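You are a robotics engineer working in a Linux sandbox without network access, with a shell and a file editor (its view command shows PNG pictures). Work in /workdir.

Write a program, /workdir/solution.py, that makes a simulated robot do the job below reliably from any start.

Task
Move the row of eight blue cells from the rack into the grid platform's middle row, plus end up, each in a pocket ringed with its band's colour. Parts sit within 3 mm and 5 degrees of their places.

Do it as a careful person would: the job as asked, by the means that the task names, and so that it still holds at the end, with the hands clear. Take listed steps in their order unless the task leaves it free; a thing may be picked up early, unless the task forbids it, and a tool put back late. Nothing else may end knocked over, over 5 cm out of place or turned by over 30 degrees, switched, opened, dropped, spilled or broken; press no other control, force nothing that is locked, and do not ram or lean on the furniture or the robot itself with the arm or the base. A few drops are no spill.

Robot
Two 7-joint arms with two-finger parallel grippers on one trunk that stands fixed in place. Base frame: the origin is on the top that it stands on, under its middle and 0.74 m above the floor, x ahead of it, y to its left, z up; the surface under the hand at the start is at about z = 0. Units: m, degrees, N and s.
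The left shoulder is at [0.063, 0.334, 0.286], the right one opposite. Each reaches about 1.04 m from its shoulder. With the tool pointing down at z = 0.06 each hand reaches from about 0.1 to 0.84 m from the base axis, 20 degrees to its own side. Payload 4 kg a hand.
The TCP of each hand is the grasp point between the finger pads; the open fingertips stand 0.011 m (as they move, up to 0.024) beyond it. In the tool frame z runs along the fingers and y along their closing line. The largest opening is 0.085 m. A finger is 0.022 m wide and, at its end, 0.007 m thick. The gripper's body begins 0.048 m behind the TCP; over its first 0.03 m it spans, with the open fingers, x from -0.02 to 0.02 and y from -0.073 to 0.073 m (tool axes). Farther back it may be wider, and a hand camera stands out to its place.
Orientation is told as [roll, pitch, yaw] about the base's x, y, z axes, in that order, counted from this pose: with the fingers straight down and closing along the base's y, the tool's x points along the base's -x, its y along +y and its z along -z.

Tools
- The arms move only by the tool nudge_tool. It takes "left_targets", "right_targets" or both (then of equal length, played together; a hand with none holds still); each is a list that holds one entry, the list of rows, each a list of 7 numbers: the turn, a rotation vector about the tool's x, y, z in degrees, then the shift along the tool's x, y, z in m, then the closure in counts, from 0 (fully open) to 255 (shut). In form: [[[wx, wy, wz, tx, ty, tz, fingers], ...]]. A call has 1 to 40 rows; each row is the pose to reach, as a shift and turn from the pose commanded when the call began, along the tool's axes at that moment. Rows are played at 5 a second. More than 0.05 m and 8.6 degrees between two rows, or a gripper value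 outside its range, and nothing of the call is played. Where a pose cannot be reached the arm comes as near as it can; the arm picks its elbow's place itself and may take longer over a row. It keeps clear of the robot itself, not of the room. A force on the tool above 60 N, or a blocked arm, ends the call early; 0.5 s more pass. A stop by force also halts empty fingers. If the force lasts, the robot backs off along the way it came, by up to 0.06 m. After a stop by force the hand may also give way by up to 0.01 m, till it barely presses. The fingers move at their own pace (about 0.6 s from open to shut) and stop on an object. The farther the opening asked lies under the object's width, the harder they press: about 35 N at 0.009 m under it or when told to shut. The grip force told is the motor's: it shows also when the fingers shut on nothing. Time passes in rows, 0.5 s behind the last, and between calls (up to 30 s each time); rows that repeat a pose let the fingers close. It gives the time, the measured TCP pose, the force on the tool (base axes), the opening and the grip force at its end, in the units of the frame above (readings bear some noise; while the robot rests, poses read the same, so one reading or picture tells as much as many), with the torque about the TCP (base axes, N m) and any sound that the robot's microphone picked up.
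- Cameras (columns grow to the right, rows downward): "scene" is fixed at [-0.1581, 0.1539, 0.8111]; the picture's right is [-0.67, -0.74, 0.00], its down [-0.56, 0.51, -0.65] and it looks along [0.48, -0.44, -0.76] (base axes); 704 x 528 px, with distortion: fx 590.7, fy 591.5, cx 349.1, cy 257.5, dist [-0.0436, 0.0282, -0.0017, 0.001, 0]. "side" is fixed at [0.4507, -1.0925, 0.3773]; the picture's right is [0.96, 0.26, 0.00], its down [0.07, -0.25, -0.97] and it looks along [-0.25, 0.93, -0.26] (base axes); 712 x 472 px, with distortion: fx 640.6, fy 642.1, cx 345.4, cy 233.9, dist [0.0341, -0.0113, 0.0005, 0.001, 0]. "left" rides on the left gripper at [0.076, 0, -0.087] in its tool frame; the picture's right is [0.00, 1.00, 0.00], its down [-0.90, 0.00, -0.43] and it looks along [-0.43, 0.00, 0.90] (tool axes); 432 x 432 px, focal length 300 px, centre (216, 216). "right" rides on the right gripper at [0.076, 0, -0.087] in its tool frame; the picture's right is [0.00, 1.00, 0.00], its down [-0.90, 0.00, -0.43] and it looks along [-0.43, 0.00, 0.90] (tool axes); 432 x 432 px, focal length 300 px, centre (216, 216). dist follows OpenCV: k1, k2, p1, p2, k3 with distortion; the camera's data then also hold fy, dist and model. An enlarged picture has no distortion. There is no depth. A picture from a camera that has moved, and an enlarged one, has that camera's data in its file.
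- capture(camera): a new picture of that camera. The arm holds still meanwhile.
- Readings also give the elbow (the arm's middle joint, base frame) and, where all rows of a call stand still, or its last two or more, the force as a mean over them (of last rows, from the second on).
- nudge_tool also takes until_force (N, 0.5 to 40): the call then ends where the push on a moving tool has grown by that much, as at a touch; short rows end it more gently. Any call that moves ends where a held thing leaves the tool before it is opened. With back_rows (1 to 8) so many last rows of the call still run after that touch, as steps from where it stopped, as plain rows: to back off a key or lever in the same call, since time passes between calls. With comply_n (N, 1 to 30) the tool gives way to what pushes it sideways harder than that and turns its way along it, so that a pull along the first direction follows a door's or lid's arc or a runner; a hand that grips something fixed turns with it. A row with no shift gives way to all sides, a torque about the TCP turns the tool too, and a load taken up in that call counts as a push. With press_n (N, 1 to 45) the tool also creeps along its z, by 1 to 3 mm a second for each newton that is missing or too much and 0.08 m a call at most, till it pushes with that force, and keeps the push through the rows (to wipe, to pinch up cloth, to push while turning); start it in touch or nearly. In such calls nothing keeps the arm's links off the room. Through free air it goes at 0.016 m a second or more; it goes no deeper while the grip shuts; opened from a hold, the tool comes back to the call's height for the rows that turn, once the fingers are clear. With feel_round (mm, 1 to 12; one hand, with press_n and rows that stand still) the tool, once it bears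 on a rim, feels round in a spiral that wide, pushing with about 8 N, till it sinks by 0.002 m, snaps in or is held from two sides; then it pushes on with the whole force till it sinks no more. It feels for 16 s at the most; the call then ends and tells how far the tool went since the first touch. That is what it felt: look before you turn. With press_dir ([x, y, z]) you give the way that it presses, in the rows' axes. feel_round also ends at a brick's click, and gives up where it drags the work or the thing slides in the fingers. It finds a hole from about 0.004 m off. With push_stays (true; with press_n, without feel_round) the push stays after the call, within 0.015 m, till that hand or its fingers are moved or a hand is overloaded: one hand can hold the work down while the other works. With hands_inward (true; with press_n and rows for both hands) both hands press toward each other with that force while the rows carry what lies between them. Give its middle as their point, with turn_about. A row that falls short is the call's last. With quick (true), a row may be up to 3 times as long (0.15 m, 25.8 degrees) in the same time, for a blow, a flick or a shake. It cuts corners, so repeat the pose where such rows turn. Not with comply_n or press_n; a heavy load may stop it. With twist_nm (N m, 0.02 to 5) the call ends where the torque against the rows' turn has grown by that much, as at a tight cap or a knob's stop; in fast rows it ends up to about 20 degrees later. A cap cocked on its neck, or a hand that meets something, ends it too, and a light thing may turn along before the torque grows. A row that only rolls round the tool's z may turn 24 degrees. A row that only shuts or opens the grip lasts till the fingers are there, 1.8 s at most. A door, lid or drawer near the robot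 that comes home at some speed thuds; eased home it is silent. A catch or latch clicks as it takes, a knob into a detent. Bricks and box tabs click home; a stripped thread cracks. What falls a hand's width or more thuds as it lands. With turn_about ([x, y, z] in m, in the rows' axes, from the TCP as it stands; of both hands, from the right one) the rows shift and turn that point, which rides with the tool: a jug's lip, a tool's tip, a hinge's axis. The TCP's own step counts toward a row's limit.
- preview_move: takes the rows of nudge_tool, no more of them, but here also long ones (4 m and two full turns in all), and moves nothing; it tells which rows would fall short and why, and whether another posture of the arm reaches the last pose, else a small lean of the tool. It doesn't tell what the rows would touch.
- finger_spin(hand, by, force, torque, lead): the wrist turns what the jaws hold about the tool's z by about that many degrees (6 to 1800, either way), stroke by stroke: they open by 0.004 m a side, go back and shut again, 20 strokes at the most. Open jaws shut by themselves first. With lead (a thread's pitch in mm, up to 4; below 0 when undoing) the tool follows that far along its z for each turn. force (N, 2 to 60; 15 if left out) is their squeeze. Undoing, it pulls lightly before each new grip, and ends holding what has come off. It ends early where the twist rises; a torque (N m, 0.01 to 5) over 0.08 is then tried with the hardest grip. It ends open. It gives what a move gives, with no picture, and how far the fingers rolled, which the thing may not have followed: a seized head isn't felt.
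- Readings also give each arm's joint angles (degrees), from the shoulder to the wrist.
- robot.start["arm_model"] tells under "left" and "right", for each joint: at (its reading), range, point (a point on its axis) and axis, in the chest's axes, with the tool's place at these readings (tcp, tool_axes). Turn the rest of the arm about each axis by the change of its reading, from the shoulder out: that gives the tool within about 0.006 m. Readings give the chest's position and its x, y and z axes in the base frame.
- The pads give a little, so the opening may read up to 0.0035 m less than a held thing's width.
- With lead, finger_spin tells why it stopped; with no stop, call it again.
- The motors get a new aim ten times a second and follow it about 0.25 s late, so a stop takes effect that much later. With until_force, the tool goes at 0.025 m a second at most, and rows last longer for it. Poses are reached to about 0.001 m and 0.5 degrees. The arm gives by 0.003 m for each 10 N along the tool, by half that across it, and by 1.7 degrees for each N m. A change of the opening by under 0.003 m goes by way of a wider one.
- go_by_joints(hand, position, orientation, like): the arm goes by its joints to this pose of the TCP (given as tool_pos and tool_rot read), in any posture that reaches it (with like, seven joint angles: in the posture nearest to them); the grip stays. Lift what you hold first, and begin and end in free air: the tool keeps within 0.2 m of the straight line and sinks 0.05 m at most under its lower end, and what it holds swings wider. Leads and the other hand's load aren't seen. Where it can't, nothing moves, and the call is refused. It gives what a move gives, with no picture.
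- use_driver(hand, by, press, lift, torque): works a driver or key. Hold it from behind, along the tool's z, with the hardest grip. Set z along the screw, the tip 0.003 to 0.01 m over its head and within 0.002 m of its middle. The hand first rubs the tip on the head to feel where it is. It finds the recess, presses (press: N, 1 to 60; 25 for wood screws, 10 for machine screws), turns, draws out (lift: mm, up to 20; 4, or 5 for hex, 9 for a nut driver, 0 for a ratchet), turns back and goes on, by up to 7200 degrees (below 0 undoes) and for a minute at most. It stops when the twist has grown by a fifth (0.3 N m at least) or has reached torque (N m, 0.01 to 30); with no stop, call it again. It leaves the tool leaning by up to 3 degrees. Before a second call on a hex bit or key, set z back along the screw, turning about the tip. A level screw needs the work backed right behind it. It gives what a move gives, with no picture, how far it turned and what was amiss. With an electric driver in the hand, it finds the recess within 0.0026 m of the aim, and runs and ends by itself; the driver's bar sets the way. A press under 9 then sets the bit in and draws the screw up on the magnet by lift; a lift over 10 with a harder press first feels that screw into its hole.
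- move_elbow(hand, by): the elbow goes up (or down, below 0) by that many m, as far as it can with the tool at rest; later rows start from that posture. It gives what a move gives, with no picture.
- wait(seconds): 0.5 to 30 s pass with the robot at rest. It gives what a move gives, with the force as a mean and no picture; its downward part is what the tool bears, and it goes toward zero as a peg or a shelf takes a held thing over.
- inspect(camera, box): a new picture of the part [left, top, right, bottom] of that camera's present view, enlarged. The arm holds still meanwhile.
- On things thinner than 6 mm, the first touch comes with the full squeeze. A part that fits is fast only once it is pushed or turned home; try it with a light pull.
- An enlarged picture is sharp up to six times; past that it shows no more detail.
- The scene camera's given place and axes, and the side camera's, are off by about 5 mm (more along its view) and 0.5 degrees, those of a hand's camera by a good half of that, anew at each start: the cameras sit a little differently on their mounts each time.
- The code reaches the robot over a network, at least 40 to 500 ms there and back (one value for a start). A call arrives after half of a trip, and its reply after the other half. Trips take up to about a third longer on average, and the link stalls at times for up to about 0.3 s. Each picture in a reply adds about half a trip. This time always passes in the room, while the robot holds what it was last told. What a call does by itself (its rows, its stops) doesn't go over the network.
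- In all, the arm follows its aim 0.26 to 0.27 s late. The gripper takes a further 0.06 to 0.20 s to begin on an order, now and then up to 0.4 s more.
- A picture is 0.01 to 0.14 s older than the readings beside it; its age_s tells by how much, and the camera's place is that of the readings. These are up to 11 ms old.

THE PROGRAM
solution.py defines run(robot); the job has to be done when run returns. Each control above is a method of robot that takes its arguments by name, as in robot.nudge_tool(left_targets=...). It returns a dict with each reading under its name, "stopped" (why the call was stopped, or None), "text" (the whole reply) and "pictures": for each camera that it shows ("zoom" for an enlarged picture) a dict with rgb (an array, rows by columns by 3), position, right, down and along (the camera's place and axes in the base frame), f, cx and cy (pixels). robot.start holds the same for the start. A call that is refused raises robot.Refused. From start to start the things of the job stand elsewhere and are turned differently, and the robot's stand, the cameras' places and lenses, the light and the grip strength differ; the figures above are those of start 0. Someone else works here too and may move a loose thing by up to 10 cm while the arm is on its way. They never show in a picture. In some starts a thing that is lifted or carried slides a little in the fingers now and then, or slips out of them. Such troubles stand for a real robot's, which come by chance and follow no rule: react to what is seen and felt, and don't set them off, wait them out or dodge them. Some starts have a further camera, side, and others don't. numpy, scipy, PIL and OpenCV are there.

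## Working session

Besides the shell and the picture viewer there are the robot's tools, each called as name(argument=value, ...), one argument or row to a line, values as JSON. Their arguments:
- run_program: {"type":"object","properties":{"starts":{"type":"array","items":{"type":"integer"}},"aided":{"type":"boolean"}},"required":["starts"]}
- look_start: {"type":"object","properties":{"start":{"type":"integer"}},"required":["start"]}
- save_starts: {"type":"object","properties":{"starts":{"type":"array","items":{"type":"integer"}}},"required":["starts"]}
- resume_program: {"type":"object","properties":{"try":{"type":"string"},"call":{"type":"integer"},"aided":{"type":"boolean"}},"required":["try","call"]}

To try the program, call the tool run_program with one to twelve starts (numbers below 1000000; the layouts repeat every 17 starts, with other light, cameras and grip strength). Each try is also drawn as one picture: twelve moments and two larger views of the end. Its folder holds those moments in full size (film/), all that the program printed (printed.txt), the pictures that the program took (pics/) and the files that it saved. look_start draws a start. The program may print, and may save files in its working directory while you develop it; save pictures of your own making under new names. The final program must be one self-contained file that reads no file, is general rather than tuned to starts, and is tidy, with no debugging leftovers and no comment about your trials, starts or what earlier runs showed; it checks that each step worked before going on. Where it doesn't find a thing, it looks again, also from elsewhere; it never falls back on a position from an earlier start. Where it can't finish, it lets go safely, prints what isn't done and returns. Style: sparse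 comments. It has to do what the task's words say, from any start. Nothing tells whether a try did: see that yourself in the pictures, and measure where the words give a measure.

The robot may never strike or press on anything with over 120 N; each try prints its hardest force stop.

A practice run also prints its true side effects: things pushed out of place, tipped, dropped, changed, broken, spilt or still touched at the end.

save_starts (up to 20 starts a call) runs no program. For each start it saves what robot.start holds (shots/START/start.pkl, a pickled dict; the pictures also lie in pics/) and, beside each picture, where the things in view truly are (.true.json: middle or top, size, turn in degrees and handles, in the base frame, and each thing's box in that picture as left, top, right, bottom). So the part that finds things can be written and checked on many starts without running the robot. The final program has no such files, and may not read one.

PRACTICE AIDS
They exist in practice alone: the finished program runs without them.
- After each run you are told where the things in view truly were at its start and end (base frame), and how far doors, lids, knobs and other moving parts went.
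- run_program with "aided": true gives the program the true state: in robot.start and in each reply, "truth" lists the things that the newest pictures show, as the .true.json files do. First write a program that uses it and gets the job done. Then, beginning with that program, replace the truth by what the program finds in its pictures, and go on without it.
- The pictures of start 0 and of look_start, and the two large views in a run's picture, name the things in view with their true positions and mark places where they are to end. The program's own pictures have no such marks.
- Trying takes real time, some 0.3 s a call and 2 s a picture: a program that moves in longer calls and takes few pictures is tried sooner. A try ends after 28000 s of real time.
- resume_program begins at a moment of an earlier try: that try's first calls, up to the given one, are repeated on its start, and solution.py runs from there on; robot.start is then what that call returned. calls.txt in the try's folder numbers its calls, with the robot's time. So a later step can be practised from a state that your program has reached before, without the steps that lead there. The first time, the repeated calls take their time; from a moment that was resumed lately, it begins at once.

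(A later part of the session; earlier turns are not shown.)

View /workdir/view/a.png

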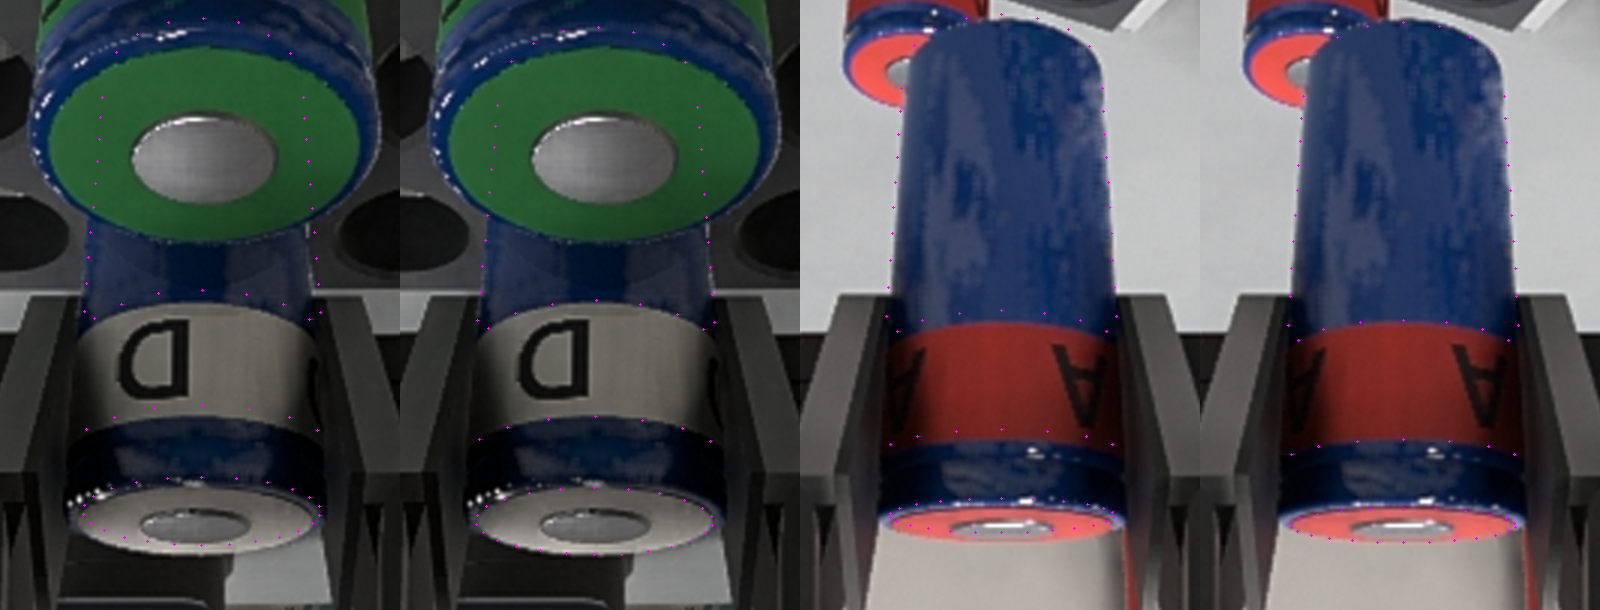

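```bash
cd /workdir && ls && wc -l src/*.py && cat src/a_base.py src/b_arm.py
```

```text
dev
pics
runs
shots
solution.py
src
start0
view
  164 src/a_base.py
  135 src/b_arm.py
  241 src/c_view.py
  244 src/d_cells.py
  322 src/e_plan.py
  447 src/f_job.py
 1553 total
"""Puts the eight banded cells, plus end up, into the pockets of the grid platform ringed with their colours.

The platform, rack and cells are found by fitting their shapes to the pictures. Each grasp is planned against
that model and checked from close by, and each cell is measured in the fingers against its ring before it goes in.
"""
import heapq
from collections import defaultdict
from contextlib import suppress
from copy import copy
from dataclasses import dataclass
from functools import cached_property, lru_cache
from itertools import groupby, islice

import cv2
import numpy as np
from scipy.ndimage import gaussian_filter1d
from scipy.spatial.transform import Rotation

COLOURS = ("red", "yellow", "green", "white")  # in the order of the leaflet's steps
WHITE, BLUE, BRIGHT = 3, 4, 5  # layers of View.tints
CELL_R, CELL_L = 0.016, 0.070
DISC_R, DISC, BAND = 0.0141, 0.032, (0.0104, 0.0248)  # the coloured plus face and band, from the cell's middle
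PITCH, RING_R = 0.044, 0.0214
FLOOR_Z, GRID_Z, RACK_Z = 0.012, 0.0322, 0.040
BLOCK_HALF, RACK_HALF = np.array([0.178, 0.067]), np.array([0.188, 0.034])
WRIST, UPPER_ARM, FOREARM = 0.3095, 0.4208, 0.3143
FULL_OPEN = 0.085
UP = np.array([0.0, 0.0, 1.0])


def unit(v):
    return v / np.maximum(np.linalg.norm(v, axis=-1, keepdims=True), 1e-9)


def turn(vector):
    return Rotation.from_rotvec(vector).as_matrix()


def turn_of(matrix):
    return Rotation.from_matrix(matrix).as_rotvec()


def turn_between(a, b):
    """The shortest rotation vector that takes direction a to direction b."""
    axis = np.cross(a, b)
    size = np.linalg.norm(axis)
    return (axis / size if size > 1e-9 else square_to(a)[0]) * np.arctan2(size, a @ b)


def angle(a, b):
    return np.degrees(np.arccos(np.clip((a * b).sum(-1), -1, 1)))


def heading(yaw):
    return np.stack([np.cos(yaw), np.sin(yaw), np.zeros_like(yaw)], -1)


def square_to(axis):
    """Two directions square to the axis; the first is level."""
    first = unit(np.cross(UP + [1e-4, 0, 0], axis))
    return first, np.cross(axis, first)


def downward(yaw):
    """The tool pointing straight down, with its camera towards yaw."""
    return turn(UP * yaw) @ np.diag([1.0, -1.0, -1.0])


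@dataclass(eq=False)
class Pose:
    p: np.ndarray
    R: np.ndarray

    def to_base(self, points):
        return points @ self.R.T + self.p

    def to_local(self, points):
        return (points - self.p) @ self.R

    def shifted(self, by):
        return Pose(self.p + by, self.R)

    def carried(self, cell, goal):
        """This pose, moved along with a cell that goes to the goal by the least turn."""
        R = turn(turn_between(cell.axis, goal.axis))
        return Pose(goal.centre + R @ (self.p - cell.centre), R @ self.R)


@dataclass(eq=False)
class Cell:
    centre: np.ndarray
    axis: np.ndarray  # towards the plus end
    colour: str

    @property
    def foot(self):
        return self.centre - self.axis * CELL_L / 2

    @property
    def half_height(self):
        return CELL_L / 2 * abs(self.axis[2]) + CELL_R * np.hypot(*self.axis[:2])

    def to_base(self, pose):
        return Cell(pose.to_base(self.centre), pose.R @ self.axis, self.colour)

    def to_local(self, pose):
        return Cell(pose.to_local(self.centre), self.axis @ pose.R, self.colour)


def turned_by(a, b):
    return np.degrees(np.linalg.norm(turn_of(a.R @ b.R.T)))


def near(a, b, metres, degrees):
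    return np.linalg.norm(a.p - b.p) < metres and turned_by(a, b) < degrees


def on_cylinder(stations, radius, angles):
    return np.array([[s, radius * np.cos(a), radius * np.sin(a)] for s in stations for a in np.radians(angles)])


def cell_points(cell, margin=0.0):
    rims = on_cylinder(np.linspace(-CELL_L / 2 - margin, CELL_L / 2, 5), CELL_R + margin, range(0, 360, 30))
    return cell.centre + rims @ np.array([cell.axis, *square_to(cell.axis)])


def level_pose(x, y, yaw):
    return Pose(np.array([x, y, 0.0]), turn(UP * yaw))


def row_places(z):
    """The middles of a row of eight holes, in the frame of the platform or the rack."""
    return np.array([[(i - 3.5) * PITCH, 0.0, z] for i in range(8)])


def fingertip(opening):
    """How far the fingertips stand beyond the TCP; they swing on a link."""
    return np.sqrt(0.0575 ** 2 - (opening / 2 - 0.0057) ** 2) - 0.033


def finger_boxes(opening):
    """Boxes round both fingers, as (low, high) corners in the tool frame."""
    tip, pad = fingertip(opening), opening / 2
    one = [((-0.011, pad, tip - 0.012), (0.011, pad + 0.008, tip)),
           ((-0.011, pad, tip - 0.038), (0.011, pad + 0.014, tip - 0.012)),
           ((-0.014, pad, tip - 0.060), (0.014, pad + 0.033, tip - 0.038)),
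           ((-0.020, pad + 0.004, -0.048), (0.020, min(pad + 0.042, 0.073), tip - 0.048))]
    return one + [((lo[0], -hi[1], lo[2]), (hi[0], -lo[1], hi[2])) for lo, hi in one]


PALM = ((-0.020, -0.073, -0.090), (0.020, 0.073, -0.048))
HAND_BOXES = (((-0.038, -0.040, -0.142), (0.038, 0.040, -0.080)),
              ((0.040, -0.014, -0.125), (0.100, 0.014, -0.081)),
              ((0.030, -0.047, -0.165), (0.078, 0.047, -0.142)),
              ((-0.060, -0.020, -0.125), (-0.038, 0.020, -0.083)))


def corners(box):
    lo, hi = box
    return np.array([[x, y, z] for x in (lo[0], hi[0]) for y in (lo[1], hi[1]) for z in (lo[2], hi[2])])


def slab_top(pose, half, z):
    return pose.to_base(np.array([[i * half[0], j * half[1], z] for i in (-1, 1) for j in (-1, 1)]))


# ---------------------------------------------------------------- the arms

def straight(start, goal, step=0.045):
    """Poses along a line, without the first."""
    spin = turn_of(goal.R @ start.R.T)
    count = int(np.ceil(max(np.linalg.norm(goal.p - start.p) / step, turned_by(start, goal) / 8.2, 1e-6)))
    return [Pose(start.p + (goal.p - start.p) * t, turn(spin * t) @ start.R) for t in np.arange(1, count + 1) / count]


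class Arm:
    def __init__(self, robot, side):
        self.robot, self.side = robot, side
        model, chest = robot.start["arm_model"][side], np.array(robot.start["chest position"])
        self.zero = np.radians(model["at"])
        self.points, self.axes = np.array(model["point"]) + chest, unit(np.array(model["axis"]))
        self.home = Pose(np.array(model["tcp"]) + chest, np.array(model["tool_axes"]).T)
        self.shoulder = np.array([*self.points[0, :2], self.points[1, 2]])
        self.spin_sign = -np.sign(self.axes[6] @ self.home.R[:, 2])
        self.reading = robot.start
        self.opening = FULL_OPEN

    @property
    def pose(self):
        rpy = Rotation.from_euler("xyz", self.reading[self.side + "_tool_rot"], degrees=True)
        return Pose(np.array(self.reading[self.side + "_tool_pos"]), rpy.as_matrix() @ np.diag([-1.0, 1.0, -1.0]))

    @property
    def joints(self):
        return np.array(self.reading[self.side + "_joint angles"])

    @property
    def width(self):
        return self.reading[self.side + "_gripper_width"]

    def forward(self, joints):
        """The tool's pose and each joint's point and axis."""
        pose, points, axes = Pose(np.zeros(3), np.eye(3)), [], []
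        steps = turn(self.axes * (np.radians(joints) - self.zero)[:, None])
        for point, axis, step in zip(self.points, self.axes, steps):
            points.append(pose.to_base(point))
            axes.append(pose.R @ axis)
            pose = Pose(pose.to_base(point - step @ point), pose.R @ step)
        return Pose(pose.to_base(self.home.p), pose.R @ self.home.R), np.array(points), np.array(axes)

    def slack(self, p, R):
        """Degrees to spare before a limit or a straight wrist, with the elbow up. Takes stacks of poses."""
        along = R[..., 2]
        reach = p - WRIST * along - self.shoulder
        length, out = np.linalg.norm(reach, axis=-1, keepdims=True), unit(reach)
        cosine = (length[..., 0] ** 2 - UPPER_ARM ** 2 - FOREARM ** 2) / (2 * UPPER_ARM * FOREARM)
        bend = np.degrees(np.arccos(np.clip(cosine, -1, 1)))
        ahead = (length ** 2 + UPPER_ARM ** 2 - FOREARM ** 2) / (2 * length)
        rise = np.sqrt(np.maximum(UPPER_ARM ** 2 - ahead ** 2, 0))
        forearm = unit(reach - ahead * out - rise * unit(UP - out * out[..., 2:]))
        wrist = angle(forearm, along)
        outer = unit(forearm - along * (forearm * along).sum(-1, keepdims=True))
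        twist = angle(np.cross(outer, along), unit(np.cross(out, -UP)))
        return np.min([2 * (142 - bend), bend - 35, wrist - 12, 112 - wrist, 100 - twist,
                       (160 - angle(outer, R[..., 0])) / 2], axis=0)

    def polar(self, pose):
        """The wrist's bearing and distance from the shoulder, the TCP's height, and the tool's lean and spin."""
        reach = pose.p - WRIST * pose.R[:, 2] - self.shoulder
        bearing = np.arctan2(reach[1], reach[0])
        local = turn(-UP * bearing) @ pose.R
        lean = turn_between(-UP, local[:, 2])
        flat = turn(-lean) @ local
        return np.array([bearing, np.hypot(*reach[:2]), pose.p[2], *lean[:2], np.arctan2(flat[1, 0], flat[0, 0])])

    def from_polar(self, values):
        bearing, radius, z, lean_x, lean_y, spin = values
        R = turn(UP * bearing) @ turn([lean_x, lean_y, 0]) @ downward(spin)
        p = self.shoulder + radius * heading(bearing) + WRIST * R[:, 2]
        return Pose(np.array([p[0], p[1], z]), R)

    def swing(self, start, goal, last_joint):
        """Poses on an arc round the shoulder, spinning the way that keeps the last joint off its stop."""
        a, b = self.polar(start), self.polar(goal)
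        a[5] += 2 * np.pi * np.round((self.spin_sign * np.radians(last_joint) - a[5]) / (2 * np.pi))
        fine = [self.from_polar(a + (b - a) * t) for t in np.linspace(0, 1, 9)]
        count = int(8 * max(max(np.linalg.norm(u.p - v.p) / 0.04, turned_by(u, v) / 8) for u, v in zip(fine, fine[1:]))) + 1
        return [self.from_polar(a + (b - a) * t) for t in np.arange(1, count + 1) / count]

    def rows(self, poses):
        here, closure = self.pose, round(255 * (1 - self.opening / FULL_OPEN))
        rows, last = [], np.zeros(3)
        for pose in poses:
            short = turn_of(here.R.T @ pose.R)
            last = min(short, short - 2 * np.pi * unit(short), key=lambda spin: np.linalg.norm(spin - last))
            rows.append([*np.degrees(last).tolist(), *here.to_local(pose.p).tolist(), closure])
        return {self.side + "_targets": [rows]}

    def can_pass(self, poses):
        rows = self.rows(poses[::-int(np.ceil(len(poses) / 40))][::-1])
        try:
            return self.side + " hand would fall short" not in self.robot.preview_move(**rows)
        except self.robot.Refused:
            return False

    def play(self, poses, **options):
        """Moves through the poses. False if the move was stopped or fell short."""
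        while poses:
            way = [self.pose]
            while poses and len(way) < 30 and turned_by(way[0], poses[0]) < 170:
                way, poses = way + straight(way[-1], poses[0]), poses[1:]
            self.reading = self.robot.nudge_tool(**self.rows(way[1:]), **options)
            if self.reading["stopped"] or not near(self.pose, way[-1], 0.008, 5):
                return False
        return True

    def grip(self, opening):
        self.opening = opening
        self.play([self.pose])

    def rest(self, seconds):
        self.reading = self.robot.wait(seconds=seconds)

    def elbow_swivel(self):
        """Degrees by which the elbow has swung out of the upright plane through shoulder and wrist."""
        points = self.forward(self.joints)[1]
        out, elbow = unit(points[5] - self.shoulder), points[3] - self.shoulder
        return angle(unit(elbow - out * (elbow @ out)), unit(UP - out * out[2]))

    def go_elbow_up(self, goal):
        bearing, *_, spin = self.polar(goal)
        like = [np.degrees(bearing) * self.axes[0, 2], 20, 0, 90, 0, 70, np.degrees(spin) * self.spin_sign]
        rpy = Rotation.from_matrix(goal.R @ np.diag([-1.0, 1.0, -1.0])).as_euler("xyz", degrees=True)
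        try:
            self.reading = self.robot.go_by_joints(hand=self.side, position=goal.p.tolist(),
                                                   orientation=rpy.tolist(), like=[float(v) for v in like])
        except self.robot.Refused:
            return False
        return not self.reading["stopped"]
```

```bash
cd /workdir && cat src/c_view.py
```

```text
# ---------------------------------------------------------------- pictures

def balanced(rgb):
    """The picture without its colour cast, taking the near-grey pixels as grey."""
    pixels = rgb[::3, ::3].reshape(-1, 3) + 1
    tint = pixels / pixels.mean(1, keepdims=True)
    grey = (np.ptp(tint, axis=1) < 0.3) & (pixels.mean(1) > 50) & (pixels.max(1) < 250)
    return rgb / np.median(tint[grey], axis=0) if grey.sum() > 500 else rgb


@lru_cache(32)
def mounted(given, *correction):
    return Pose(given.to_base(np.array(correction[:3])), given.R @ turn(correction[3:]))


class View:
    """A picture with its camera. mount is that camera's correction (shift and turn), shared by its pictures."""

    def __init__(self, picture, mount, arm=None):
        self.rgb, self.mount = balanced(np.asarray(picture["rgb"], np.float32)), mount
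        axes = np.array([picture["right"], picture["down"], picture["along"]], float).T
        self.given = Pose(np.array(picture["position"], float), turn(turn_of(axes)))
        self.focal = np.array([picture["f"], picture.get("fy", picture["f"])])
        self.centre = np.array([picture["cx"], picture["cy"]]) - 0.5
        self.dist = np.array(picture.get("dist", np.zeros(5)), float)
        self.free = np.ones(self.rgb.shape[:2], np.float32)
        if arm:
            self.tool = arm.pose
            for box in finger_boxes(arm.width) + [((-0.02, -0.073, -0.07), (0.02, 0.073, -0.055))]:
                self.paint(self.free, self.tool.to_base(corners(box)), 0.0)

    @property
    def pose(self):
        return mounted(self.given, *self.mount)

    def paint(self, image, points, value):
        if self.pose.to_local(points)[:, 2].max() > 0.03:
            cv2.fillConvexPoly(image, cv2.convexHull(np.int32(np.round(self.project(points)))), value)

    def without(self, cells):
        """The view with the cells left out, as far as they stand above the platform."""
        view = copy(self)
        view.free = self.free.copy()
        for cell in cells:
            view.paint(view.free, np.maximum(cell_points(cell, 0.001), (-9, -9, GRID_Z)), 0.0)
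        return view

    def between_fingers(self):
        """The view in the tool frame, for what is held, which the fingers don't hide."""
        view = copy(self)
        view.given = Pose(self.tool.to_local(self.given.p), self.tool.R.T @ self.given.R)
        view.free = np.ones_like(self.free)
        return view

    @cached_property
    def tints(self):
        """How much each pixel looks like each of COLOURS, like a cell's blue, and like a white face in full light."""
        r, g, b = np.moveaxis(self.rgb, 2, 0)
        total = r + g + b
        chroma = (r - (g + b) / 2 + 0.866j * (g - b)) / (total + 40)
        strong = ramp(np.abs(chroma), 0.05, 0.11)
        red, yellow, green, blue = (strong * ramp(-np.abs(np.angle(chroma * np.exp(-1j * hue))), -0.52, -0.3)
                                    for hue in np.radians([-5, 45, 137, 225]))
        light = total / np.percentile(total, 65)
        white, bright = (1 - strong) * ramp(light, 0.3, 0.55), (1 - strong) * ramp(light, 0.8, 1.25)
        return np.float32(np.stack([red, yellow, green, white, blue, bright], -1))

    @cached_property
    def contrasts(self):
        """For each colour, a grey picture in which it stands out."""
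        r, g, b = np.moveaxis(self.rgb, 2, 0)
        return {"red": r - (g + b) / 2, "yellow": (r + g) / 2 - b, "green": 1.4 * g - 0.7 * (r + b),
                "white": r + g - b, "blue": b - (r + g) / 2}

    def project(self, points):
        local = self.pose.to_local(points)
        xy = local[..., :2] / np.maximum(local[..., 2:], 1e-3)
        if self.dist.any():
            k1, k2, p1, p2, k3 = self.dist
            xy = np.clip(xy, -1.5, 1.5)
            x, y, r = xy[..., 0], xy[..., 1], (xy ** 2).sum(-1)
            gain = 1 + r * (k1 + r * (k2 + r * k3))
            xy = np.stack([x * gain + 2 * p1 * x * y + p2 * (r + 2 * x * x),
                           y * gain + p1 * (r + 2 * y * y) + 2 * p2 * x * y], -1)
        return np.clip(xy * self.focal + self.centre, -5000, 5000)

    def at_height(self, pixels, z):
        pose, xy = self.pose, (pixels - self.centre) / self.focal
        rays = np.concatenate([xy, np.ones_like(xy[..., :1])], -1) @ pose.R.T
        return pose.p + rays * ((z - pose.p[2]) / np.minimum(rays[..., 2], -1e-3))[..., None]

    def pixels_per_metre(self, point):
        return self.focal[0] / np.maximum(self.pose.to_local(point)[..., 2], 0.02)


def sample(image, pixels):
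    """The image at a two-dimensional array of pixel places; zero outside it."""
    return cv2.remap(image, np.asarray(pixels, np.float32), None, cv2.INTER_LINEAR)


def ramp(value, low, high):
    return np.clip((value - low) / (high - low), 0, 1)


def find_edges(view, image, points, beyond, reach, least):
    """Looks from each model point towards the one beyond it for where the image falls most steeply.

    Returns which were found, their pixels, and the directions searched.
    """
    pixels = view.project(points)
    normals = unit(view.project(beyond) - pixels)
    steps = np.arange(-reach - 1, reach + 1.01, 0.5)
    line = pixels[:, None] + steps[None, :, None] * normals[:, None]
    fall = -gaussian_filter1d(sample(image, line), 1.5, axis=1, order=1, mode="nearest") * 2
    best = (fall * (1 - 0.5 * (steps / (reach + 1)) ** 2))[:, 1:-1].argmax(1) + 1
    before, peak, after = (fall[np.arange(len(best)), best + k] for k in (-1, 0, 1))
    offset = steps[best] + np.clip(0.25 * (before - after) / np.minimum(before - 2 * peak + after, -1e-6), -0.5, 0.5)
    found = (peak > least) & (np.abs(offset) < reach) & (sample(view.free, line).min(1) > 0.5)
    return found, (pixels + offset[:, None] * normals)[found], normals[found]


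def robust_fit(slopes, misses, x, reach):
    """Least squares for x with a unit prior, heeding the far misses less and less."""
    for tolerance in np.geomspace(max(1, reach / 0.0007), 1, 6):
        weighted = slopes.T / (1 + ((slopes @ x + misses) / tolerance) ** 2)
        x = -np.linalg.solve(weighted @ slopes + np.eye(len(x)), weighted @ misses)
    return x


# ---------------------------------------------------------------- the platform and the rack

MAP_STEP = 0.002
MOUNT_LEEWAY = np.array([0.0005, 0.0005, 0.001] + [0.001] * 3)


def plan_view(view, z, middle, half):
    """The picture as seen from straight above, true to scale at height z, and where it is valid."""
    offsets = np.arange(-half, half + 1e-9, MAP_STEP)
    x, y = np.meshgrid(middle[0] + offsets, middle[1] + offsets)
    pixels = view.project(np.stack([x, y, np.full_like(x, z)], -1))
    return sample(view.rgb, pixels), sample(view.free, pixels) > 0.99


def circle_mean(image, inner, outer):
    size = int(outer / MAP_STEP) + 1
    radius = np.hypot(*np.mgrid[-size:size + 1, -size:size + 1]) * MAP_STEP
    kernel = ramp(radius, inner - 0.001, inner + 0.001) * ramp(-radius, -outer - 0.001, -outer + 0.001)
    return cv2.filter2D(image, -1, np.float32(kernel / kernel.sum()))


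def ring_marks(rgb):
    """High where a thin bright ring lies on a dark ground."""
    value = np.log(rgb.max(2) + 15)
    line = np.minimum(value - cv2.morphologyEx(value, cv2.MORPH_OPEN, np.ones((5, 5))), 0.6)
    return circle_mean(line, 0.0185, 0.021) - circle_mean(line, 0.025, 0.032)


def hole_marks(rgb):
    """High where a round hole lies in a pale ground."""
    value = rgb.min(2)
    pale = value / (cv2.dilate(value, np.ones((25, 25))) + 10)
    rim, hole = circle_mean(pale, 0.0195, 0.022), circle_mean(pale, -1, 0.015)
    return 0.35 * np.tanh((rim - hole) / 0.35) * ramp(rim, 0.55, 0.8)


def find_row(views, marks, z, middle, half, penalty=None):
    """The level pose of the best row of eight marks, and their mean strength."""
    total = seen = 0
    for view in views:
        rgb, valid = plan_view(view, z, middle, half)
        valid = circle_mean(np.float32(valid), -1, 0.03) > 0.98
        total, seen = total + marks(rgb) * valid, seen + valid
    strength = np.float32(total / np.maximum(seen, 1))
    size, best = strength.shape[0], (-np.inf, None)
    padded = np.pad(strength, 80)
    offsets = np.arange(size) * MAP_STEP - half
    places = np.stack([*np.meshgrid(middle[0] + offsets, middle[1] + offsets), np.zeros((size, size))], -1)
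    barred = np.float32(penalty(places)) if penalty else 0
    for yaw in np.radians(np.arange(0, 180, 1.0)):
        shifts = np.int32(np.round(row_places(0)[:, :1] * heading(yaw)[:2] / MAP_STEP)) + 80
        score = sum(padded[j:j + size, i:i + size] for i, j in shifts) / 8 - barred
        j, i = np.unravel_index(score.argmax(), score.shape)
        if score[j, i] > best[0]:
            best = score[j, i], level_pose(middle[0] + offsets[i], middle[1] + offsets[j], yaw)
    return best[1], best[0]


def find_platform(views, guess):
    grid = find_row(views, ring_marks, GRID_Z, guess.p, 0.26)[0]
    return Pose(grid.p, grid.R @ turn(UP * np.pi * (grid.R[:, 1] @ guess.R[:, 1] < 0)))


def find_rack(views, grid):
    def penalty(places):
        local = np.abs(grid.to_local(places))
        return (local[..., 1] < 0.09) + 0.5 * local[..., 0]

    return find_row(views, hole_marks, RACK_Z, grid.p, 0.42, penalty)[0]


def fit_platform(views, grid, reaches, leeway, calibrate=False):
    """Fits the platform to the rings' outer edges, within the leeway in x, y, z and yaw; if asked, the mount too.

    Returns its pose and the number of edge points that agree with it.
    """
    around = heading(np.radians([a for a in range(0, 360, 10) if 20 < a % 180 < 160]))
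    rims, beyond = ((row_places(GRID_Z)[:, None] + r * around).reshape(-1, 3) for r in (RING_R, RING_R + 0.001))
    mount, first = views[0].mount, grid
    x = np.r_[np.zeros(4), mount / MOUNT_LEEWAY] if calibrate else np.zeros(4)

    def apply(x):
        if calibrate:
            mount[:] = x[4:] * MOUNT_LEEWAY
        return Pose(first.p + x[:3] * leeway[:3], first.R @ turn(UP * x[3] * leeway[3]))

    def misses(x, edges):
        pose = apply(x)
        return np.concatenate([((view.project(pose.to_base(rims[found])) - pixels) * normals).sum(1) / 0.6
                               for view, (found, pixels, normals) in zip(views, edges)])

    for reach in reaches:
        edges = [find_edges(view, np.log(view.rgb.max(2) + 20), grid.to_base(rims), grid.to_base(beyond),
                            max(1.5, reach * view.pixels_per_metre(grid.p)), 0.1) for view in views]
        miss = misses(x, edges)
        slopes = np.stack([(misses(x + step, edges) - miss) * 100 for step in np.eye(len(x)) / 100], 1)
        x = robust_fit(slopes, miss - slopes @ x, x, reach)
        grid = apply(x)
    return Pose(grid.p * [1, 1, 0], grid.R), int((np.abs(misses(x, edges)) < 1.6).sum())


def ring_colours(views, grid):
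    """The colour of each ring, as a share of votes for each of COLOURS."""
    rings = row_places(GRID_Z)[:, None] + (RING_R - 0.0016) * heading(np.radians(np.arange(0, 360, 10)))
    votes = np.zeros((8, 4))
    for view in views:
        pixels = view.project(grid.to_base(rings))
        votes += (sample(view.tints[..., :4].copy(), pixels) * sample(view.free, pixels)[..., None]).sum(1)
    votes[:, 3] /= 2
    return votes / (votes.sum(1, keepdims=True) + 5)
```

```bash
cd /workdir && cat src/d_cells.py
```

```text
# ---------------------------------------------------------------- finding cells

def facing(view, centres, axes):
    """Cosine and sine between the axes and the way to the camera, and the directions to the near side and flank."""
    to = unit(view.pose.p - centres)
    cosine = (to * axes).sum(-1, keepdims=True)
    front = unit(to - cosine * axes + 1e-6)
    return cosine, np.sqrt(np.maximum(1 - cosine ** 2, 0)), front, np.cross(axes, front)


BODY_PROBES = on_cylinder((-0.028, -0.016, -0.005, 0.005, 0.0283), CELL_R, (-40, 0, 40))
BAND_PROBES = on_cylinder((0.014, 0.0215), CELL_R, (-45, 0, 45))
DISC_PROBES = on_cylinder((DISC,), 0.0105, range(0, 360, 60))
FLANK_PROBES = on_cylinder((-0.018, 0.003, 0.025), CELL_R + 0.005, (-90, 90))


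def cover(view, slabs=(), cells=()):
    """For each pixel, the height under which a point would be hidden by the fingers, the slabs or the cells."""
    heights = np.full(view.free.shape, -1, np.float32)
    for top in slabs:
        view.paint(heights, top, top[0, 2])
    for cell in cells:
        view.paint(heights, cell_points(cell, 0.002), 9)
    return np.where(view.free > 0.5, heights, 9)


def look_up(view, heights, points):
    """The points' pixel indices, and whether the camera sees them."""
    pixels = np.int32(view.project(points) + 0.5)
    inside = np.clip(pixels, 0, np.array(heights.shape[::-1]) - 1)
    index = inside[..., 1], inside[..., 0]
    return index, (points[..., 2] > heights[index]) & (pixels == inside).all(-1)


def cell_tints(views, covers, centres, axes, white):
    """The mean tints on the body, on the coloured parts and just outside a cell at each pose.

    white is the layer by which a white face is told.
    """
    probes = np.vstack([BODY_PROBES, BAND_PROBES, DISC_PROBES, FLANK_PROBES])
    cuts = np.cumsum([len(BODY_PROBES), len(BAND_PROBES), len(DISC_PROBES)])
    sums, weights = np.zeros((3, len(centres), 5)), np.zeros((3, len(centres), 1))
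    for view, heights in zip(views, covers):
        cosine, sine, front, flank = facing(view, centres, axes)
        end = axes * (CELL_L / 2 + 0.005 * sine) - front * (CELL_R + 0.005) * cosine
        offsets = np.concatenate([probes @ np.stack([axes, front, flank], 1), end[:, None], -end[:, None]], 1)
        index, seen = look_up(view, heights, centres[:, None] + offsets)
        body, band, disc, outside = np.split(view.tints[index] * seen[..., None], cuts, 1)
        disc[..., WHITE] = disc[..., white]
        for part, weight, tints, count in zip((0, 1, 1, 2), (sine ** 2, sine, np.maximum(cosine, 0), 1),
                                              (body, band, disc, outside), np.split(seen, cuts, 1)):
            sums[part] += weight * tints.sum(1)[:, :5]
            weights[part] += weight * count.sum(1, keepdims=True)
    return sums / (weights + [[[0.6]], [[1.5]], [[2.0]]])


def cell_scores(views, covers, centres, axes, white=BRIGHT):
    """How well a cell at each pose explains the pictures, for each of COLOURS; about 0.8 for a true one."""
    body, head, outside = cell_tints(views, covers, centres, axes, white)
    return np.sqrt(body[:, [BLUE]] * head[:, :4]) - 0.6 * (outside[:, [BLUE]] + outside[:, :4] * [1, 1, 1, 0])


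def likely_poses(views, covers, places):
    """Standing, leaning and lying poses whose body would be where the pictures show blue."""
    def leaning(tilt, count):
        return UP * np.cos(np.radians(tilt)) + heading(np.arange(count) * 2 * np.pi / count) * np.sin(np.radians(tilt))

    centres, axes = [], []
    for z, directions in ((0.016, leaning(90, 16)), (0.035, np.vstack([UP, -UP, leaning(58, 8)])),
                          (0.047, np.vstack([UP, -UP, leaning(28, 8), leaning(90, 12)])), (0.054, UP[None]),
                          (0.067, UP[None])):
        level = places + UP * z
        for axis in directions:
            blue = count = 0
            for view, heights in zip(views, covers):
                front = facing(view, level, axis)[2]
                index, seen = look_up(view, heights, level - 0.006 * axis + CELL_R * front)
                blue, count = blue + seen * view.tints[(*index, BLUE)], count + seen
            centres.append(level[blue > 0.35 * count + 0.1])
            axes.append(np.tile(axis, (len(centres[-1]), 1)))
    return np.concatenate(centres), np.concatenate(axes)


def polish(views, covers, centres, axes, colours):
    """Improves each pose by a random search. Returns the cells and their scores, the best first."""
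    rng = np.random.default_rng(0)
    for spread in (1, 1, 0.7, 0.5, 0.3):
        noise = spread * rng.normal(size=(2, 30, 1, 3)) * (np.arange(30) > 0)[:, None, None]
        centres, axes = centres + 0.0025 * noise[0], unit(axes + 0.07 * noise[1])
        scores = cell_scores(views, covers, centres.reshape(-1, 3), axes.reshape(-1, 3))[:, colours]
        scores = scores.reshape(30, -1, len(colours))
        best = scores.max(2).argmax(0), np.arange(scores.shape[1])
        centres, axes, scores = centres[best], axes[best], scores[best]
    return [(Cell(centres[k], axes[k], COLOURS[colours[scores[k].argmax()]]), scores[k].max())
            for k in np.argsort(-scores.max(1))]


def find_cells(views, slabs, places, known=()):
    """The cells over these places, other than the known ones. White comes last, as much else is white too."""
    found = []
    covers = [cover(view, slabs, known) for view in views]
    centres, axes = likely_poses(views, covers, places)
    scores = np.concatenate([cell_scores(views, covers, centres[i:i + 4000], axes[i:i + 4000])
                             for i in range(0, len(centres) + 1, 4000)])
    for colours in ([0, 1, 2], [WHITE]):
        pool = np.flatnonzero(scores[:, colours].max(1) > 0.25)
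        for _ in range(16):
            score = cell_scores(views, covers, centres[pool], axes[pool])[:, colours].max(1)
            pool = pool[np.argsort(-score)[:(score > 0.3).sum()]]
            if not len(pool):
                break
            close = pool[np.linalg.norm(centres[pool] - centres[pool[0]], axis=1) < 0.025]
            rivals = close[np.sort(np.unique(axes[close], axis=0, return_index=True)[1])[:8]]
            fits = [(*fit_cell(views, covers, cell, (0.004, 0.003, 0.002)), score)
                    for cell, score in polish(views, covers, centres[rivals], axes[rivals], colours)[:3]]
            cell, agreement, score = max(fits, key=lambda fit: fit[1] + fit[2])
            _trace("      found", cell, score, agreement)
            if score + agreement > 1.05 and agreement > 0.5 and cell.centre[2] > cell.half_height - 0.008:
                found.append(cell)
                covers = [cover(view, slabs, [*known, *found]) for view in views]
            pool = pool[np.linalg.norm(centres[pool] - centres[pool[0]], axis=1) > 0.012]
    return found


def cell_outline(view, cell):
    """Points on the edges that face the camera, and points just beyond them, along (axis, near side, flank).

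    The first pair bounds the coloured parts, the second pair the blue body.
    """
    sine = facing(view, cell.centre, cell.axis)[1][0]
    edge = np.degrees(np.arccos(min(CELL_R / (np.linalg.norm(view.pose.p - cell.centre) * max(sine, 1e-3)), 1)))
    step, head, body = 0.0005, [], []
    if unit(view.pose.p - cell.centre - DISC * cell.axis) @ cell.axis > 0.06:
        head.append([on_cylinder([DISC], r, range(0, 360, 15)) for r in (DISC_R, DISC_R + step)])
    if sine > 0.3:
        arc = np.linspace(-0.7 * edge, 0.7 * edge, 7)
        head += [[on_cylinder([s], CELL_R, arc) for s in pair]
                 for pair in ((BAND[0], BAND[0] - step), (BAND[1], BAND[1] + step))]
        body.append([on_cylinder(np.linspace(-0.032, 0.006, 10), r, (-edge, edge)) for r in (CELL_R, CELL_R + step)])
        foot = arc if (view.pose.p - cell.foot) @ cell.axis > 0 else arc + 180
        body.append([on_cylinder([s], CELL_R, foot) for s in (-CELL_L / 2 - step, -CELL_L / 2 - 2 * step)])
    return [np.concatenate(part, 1) if part else np.zeros((2, 0, 3)) for part in (head, body)]


def fit_cell(views, covers, cell, reaches, leeway=(0.01, 0.01, 0.01, 0.3, 0.3)):
    """Fits the cell to its edges. Returns it and the share of the edge points in view that agree."""
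    first, x = cell, np.zeros(5)
    shifts, swings = np.diag(leeway[:3]), np.array(square_to(cell.axis)) * np.array(leeway[3:])[:, None]
    for reach in reaches:
        slopes, misses, visible = [np.zeros((0, 5))], [np.zeros(0)], 0
        for view, heights in zip(views, covers):
            scale = view.pixels_per_metre(cell.centre)
            frame = np.array([cell.axis, *facing(view, cell.centre, cell.axis)[2:]])
            for colour, least, spread, pair in zip((cell.colour, "blue"), (4, 2.5), (1, 1.4), cell_outline(view, cell)):
                pair = cell.centre + pair @ frame
                points, beyond = pair[:, look_up(view, heights, pair[0])[1]]
                if not len(points):
                    continue
                visible += len(points)
                found, pixels, normals = find_edges(view, view.contrasts[colour], points, beyond,
                                                    max(1.5, reach * scale), least)
                points, normals = points[found], normals / (spread * (0.6 + 1e-4 * scale))
                moves = [*shifts, *(np.cross(np.cross(cell.axis, swing), points - cell.centre) for swing in swings)]
                miss = ((view.project(points) - pixels) * normals).sum(1)
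                slopes.append(np.stack([(((view.project(points + 1e-3 * move) - pixels) * normals).sum(1) - miss) * 1e3
                                        for move in moves], 1))
                misses.append(miss - slopes[-1] @ x)
        slopes, misses = np.concatenate(slopes), np.concatenate(misses)
        x = robust_fit(slopes, misses, x, reach)
        cell = Cell(first.centre + x[:3] @ shifts, unit(first.axis + x[3:] @ swings), first.colour)
    return cell, (np.abs(slopes @ x + misses) < 1.2).sum() / (visible + 5)


def settled(cell):
    """The cell made to stand or lie exactly, where it nearly does."""
    cell, tilt = copy(cell), angle(cell.axis, UP)
    if abs(tilt - 90) > 83:
        cell.axis = UP * np.sign(cell.axis[2])
    elif abs(tilt - 90) < 7:
        cell.axis = unit(cell.axis * [1, 1, 0])
    if cell.centre[2] < cell.half_height + 0.004:
        cell.centre = np.array([*cell.centre[:2], cell.half_height])
    return cell


def cell_at(views, covers, guess, reaches, leeway):
    """The cell close to the guess, or None if the pictures don't show it there."""
    cell, agreement = fit_cell(views, covers, guess, reaches, leeway)
    score = cell_tints(views, covers, cell.centre[None], cell.axis[None], WHITE)[1, 0, COLOURS.index(cell.colour)]
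    _trace("      cell_at", cell.colour, np.round(cell.centre * 1e3, 1), np.round(cell.axis, 3), "moved", np.round((cell.centre - guess.centre) * 1e3, 1), "%.2f %.2f" % (agreement, score))
    return cell if agreement > 0.45 and score > 0.3 else None


def find_again(view, slabs, cell):
    """The cell, measured anew in a close view at the height that it is known to have; None if it has gone."""
    covers, swing = [cover(view, slabs)], 0.01 if abs(cell.axis[2]) == 1 else 0.05
    for shift in (np.zeros(3), *0.007 * heading(np.arange(6) * np.pi / 3)):
        seen = cell_at([view], covers, Cell(cell.centre + shift, cell.axis, cell.colour), (0.005, 0.003, 0.002, 0.001),
                       (0.004, 0.004, 0.0005, swing, swing))
        if seen is not None:
            return settled(seen)
    return None


def is_seated(views, covers, seat):
    cell = cell_at(views, covers, seat, (0.003, 0.002), (0.0007, 0.0007, 0.004, 0.02, 0.02))
    return cell is not None and np.linalg.norm(cell.centre - seat.centre) < 0.003


def stray_blue(view, cells, place, grid):
    """The area of blue near the place, and short of the leaflet, that none of these cells accounts for."""
    free = view.free.copy()
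    for cell in cells:
        view.paint(free, cell_points(cell, 0.004), 0.0)
    blue = cv2.erode(view.tints[..., BLUE] * free, np.ones((7, 7))) > 0.6
    points = view.at_height(np.argwhere(blue)[:, ::-1], 0.04)
    points = points[(np.linalg.norm((points - place)[:, :2], axis=1) < 0.13) & (grid.to_local(points)[:, 1] < 0.07)]
    return (view.pixels_per_metre(points) ** -2.0).sum()


def find_held(view, held):
    """The cell in the fingers, in the tool frame, wherever it has slid or tipped; None if it isn't made out."""
    views = [view.between_fingers()]
    covers = [cover(views[0])]

    def best_fit(centres, axes):
        fits = [fit_cell(views, covers, Cell(centre, axis, held.colour), (0.004, 0.003, 0.002, 0.001),
                         (0.005, 0.002, 0.005, 0.01, 0.15)) for centre, axis in zip(centres, axes)]
        return max(fits, key=lambda fit: fit[1] - 2 * np.linalg.norm(fit[0].foot - held.foot))

    z, tip, x = (v.reshape(-1, 1) for v in np.mgrid[-0.016:0.029:0.004, -1.2:1.21:0.06, -0.03:0.031:0.002])
    axes, centres = turn(tip * [0, 1, 0]) @ held.axis, held.centre + x * [1, 0, 0] + z * UP
    scores = cell_scores(views, covers, centres, axes, WHITE)[:, COLOURS.index(held.colour)].reshape(12, -1)
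    best = scores.argmax(1) + np.arange(12) * scores.shape[1]
    rough = best_fit([held.centre, *centres[best]], [held.axis, *axes[best]])[0]
    axes = turn(np.outer([0, -0.07, -0.14, -0.21, 0.1], [0, 1, 0])) @ rough.axis
    slid, agreement = best_fit(rough.foot + axes * CELL_L / 2, axes)
    kept, least = fit_cell(views, covers, held, (0.003, 0.002, 0.001), (0.0007, 0.001, 0.0007, 0.005, 0.01))
    _trace("      held", *("%s tip %.1f moved %s %.2f |" % (np.round(c.centre * 1e3, 1), np.degrees(np.arctan2(-c.axis[0], -c.axis[2])), np.round((c.centre - held.centre) * 1e3, 1), a) for c, a in ((kept, least), (slid, agreement))))
    if least > max(0.45, agreement - 0.07):
        return kept
    return slid if agreement > 0.5 else None
```

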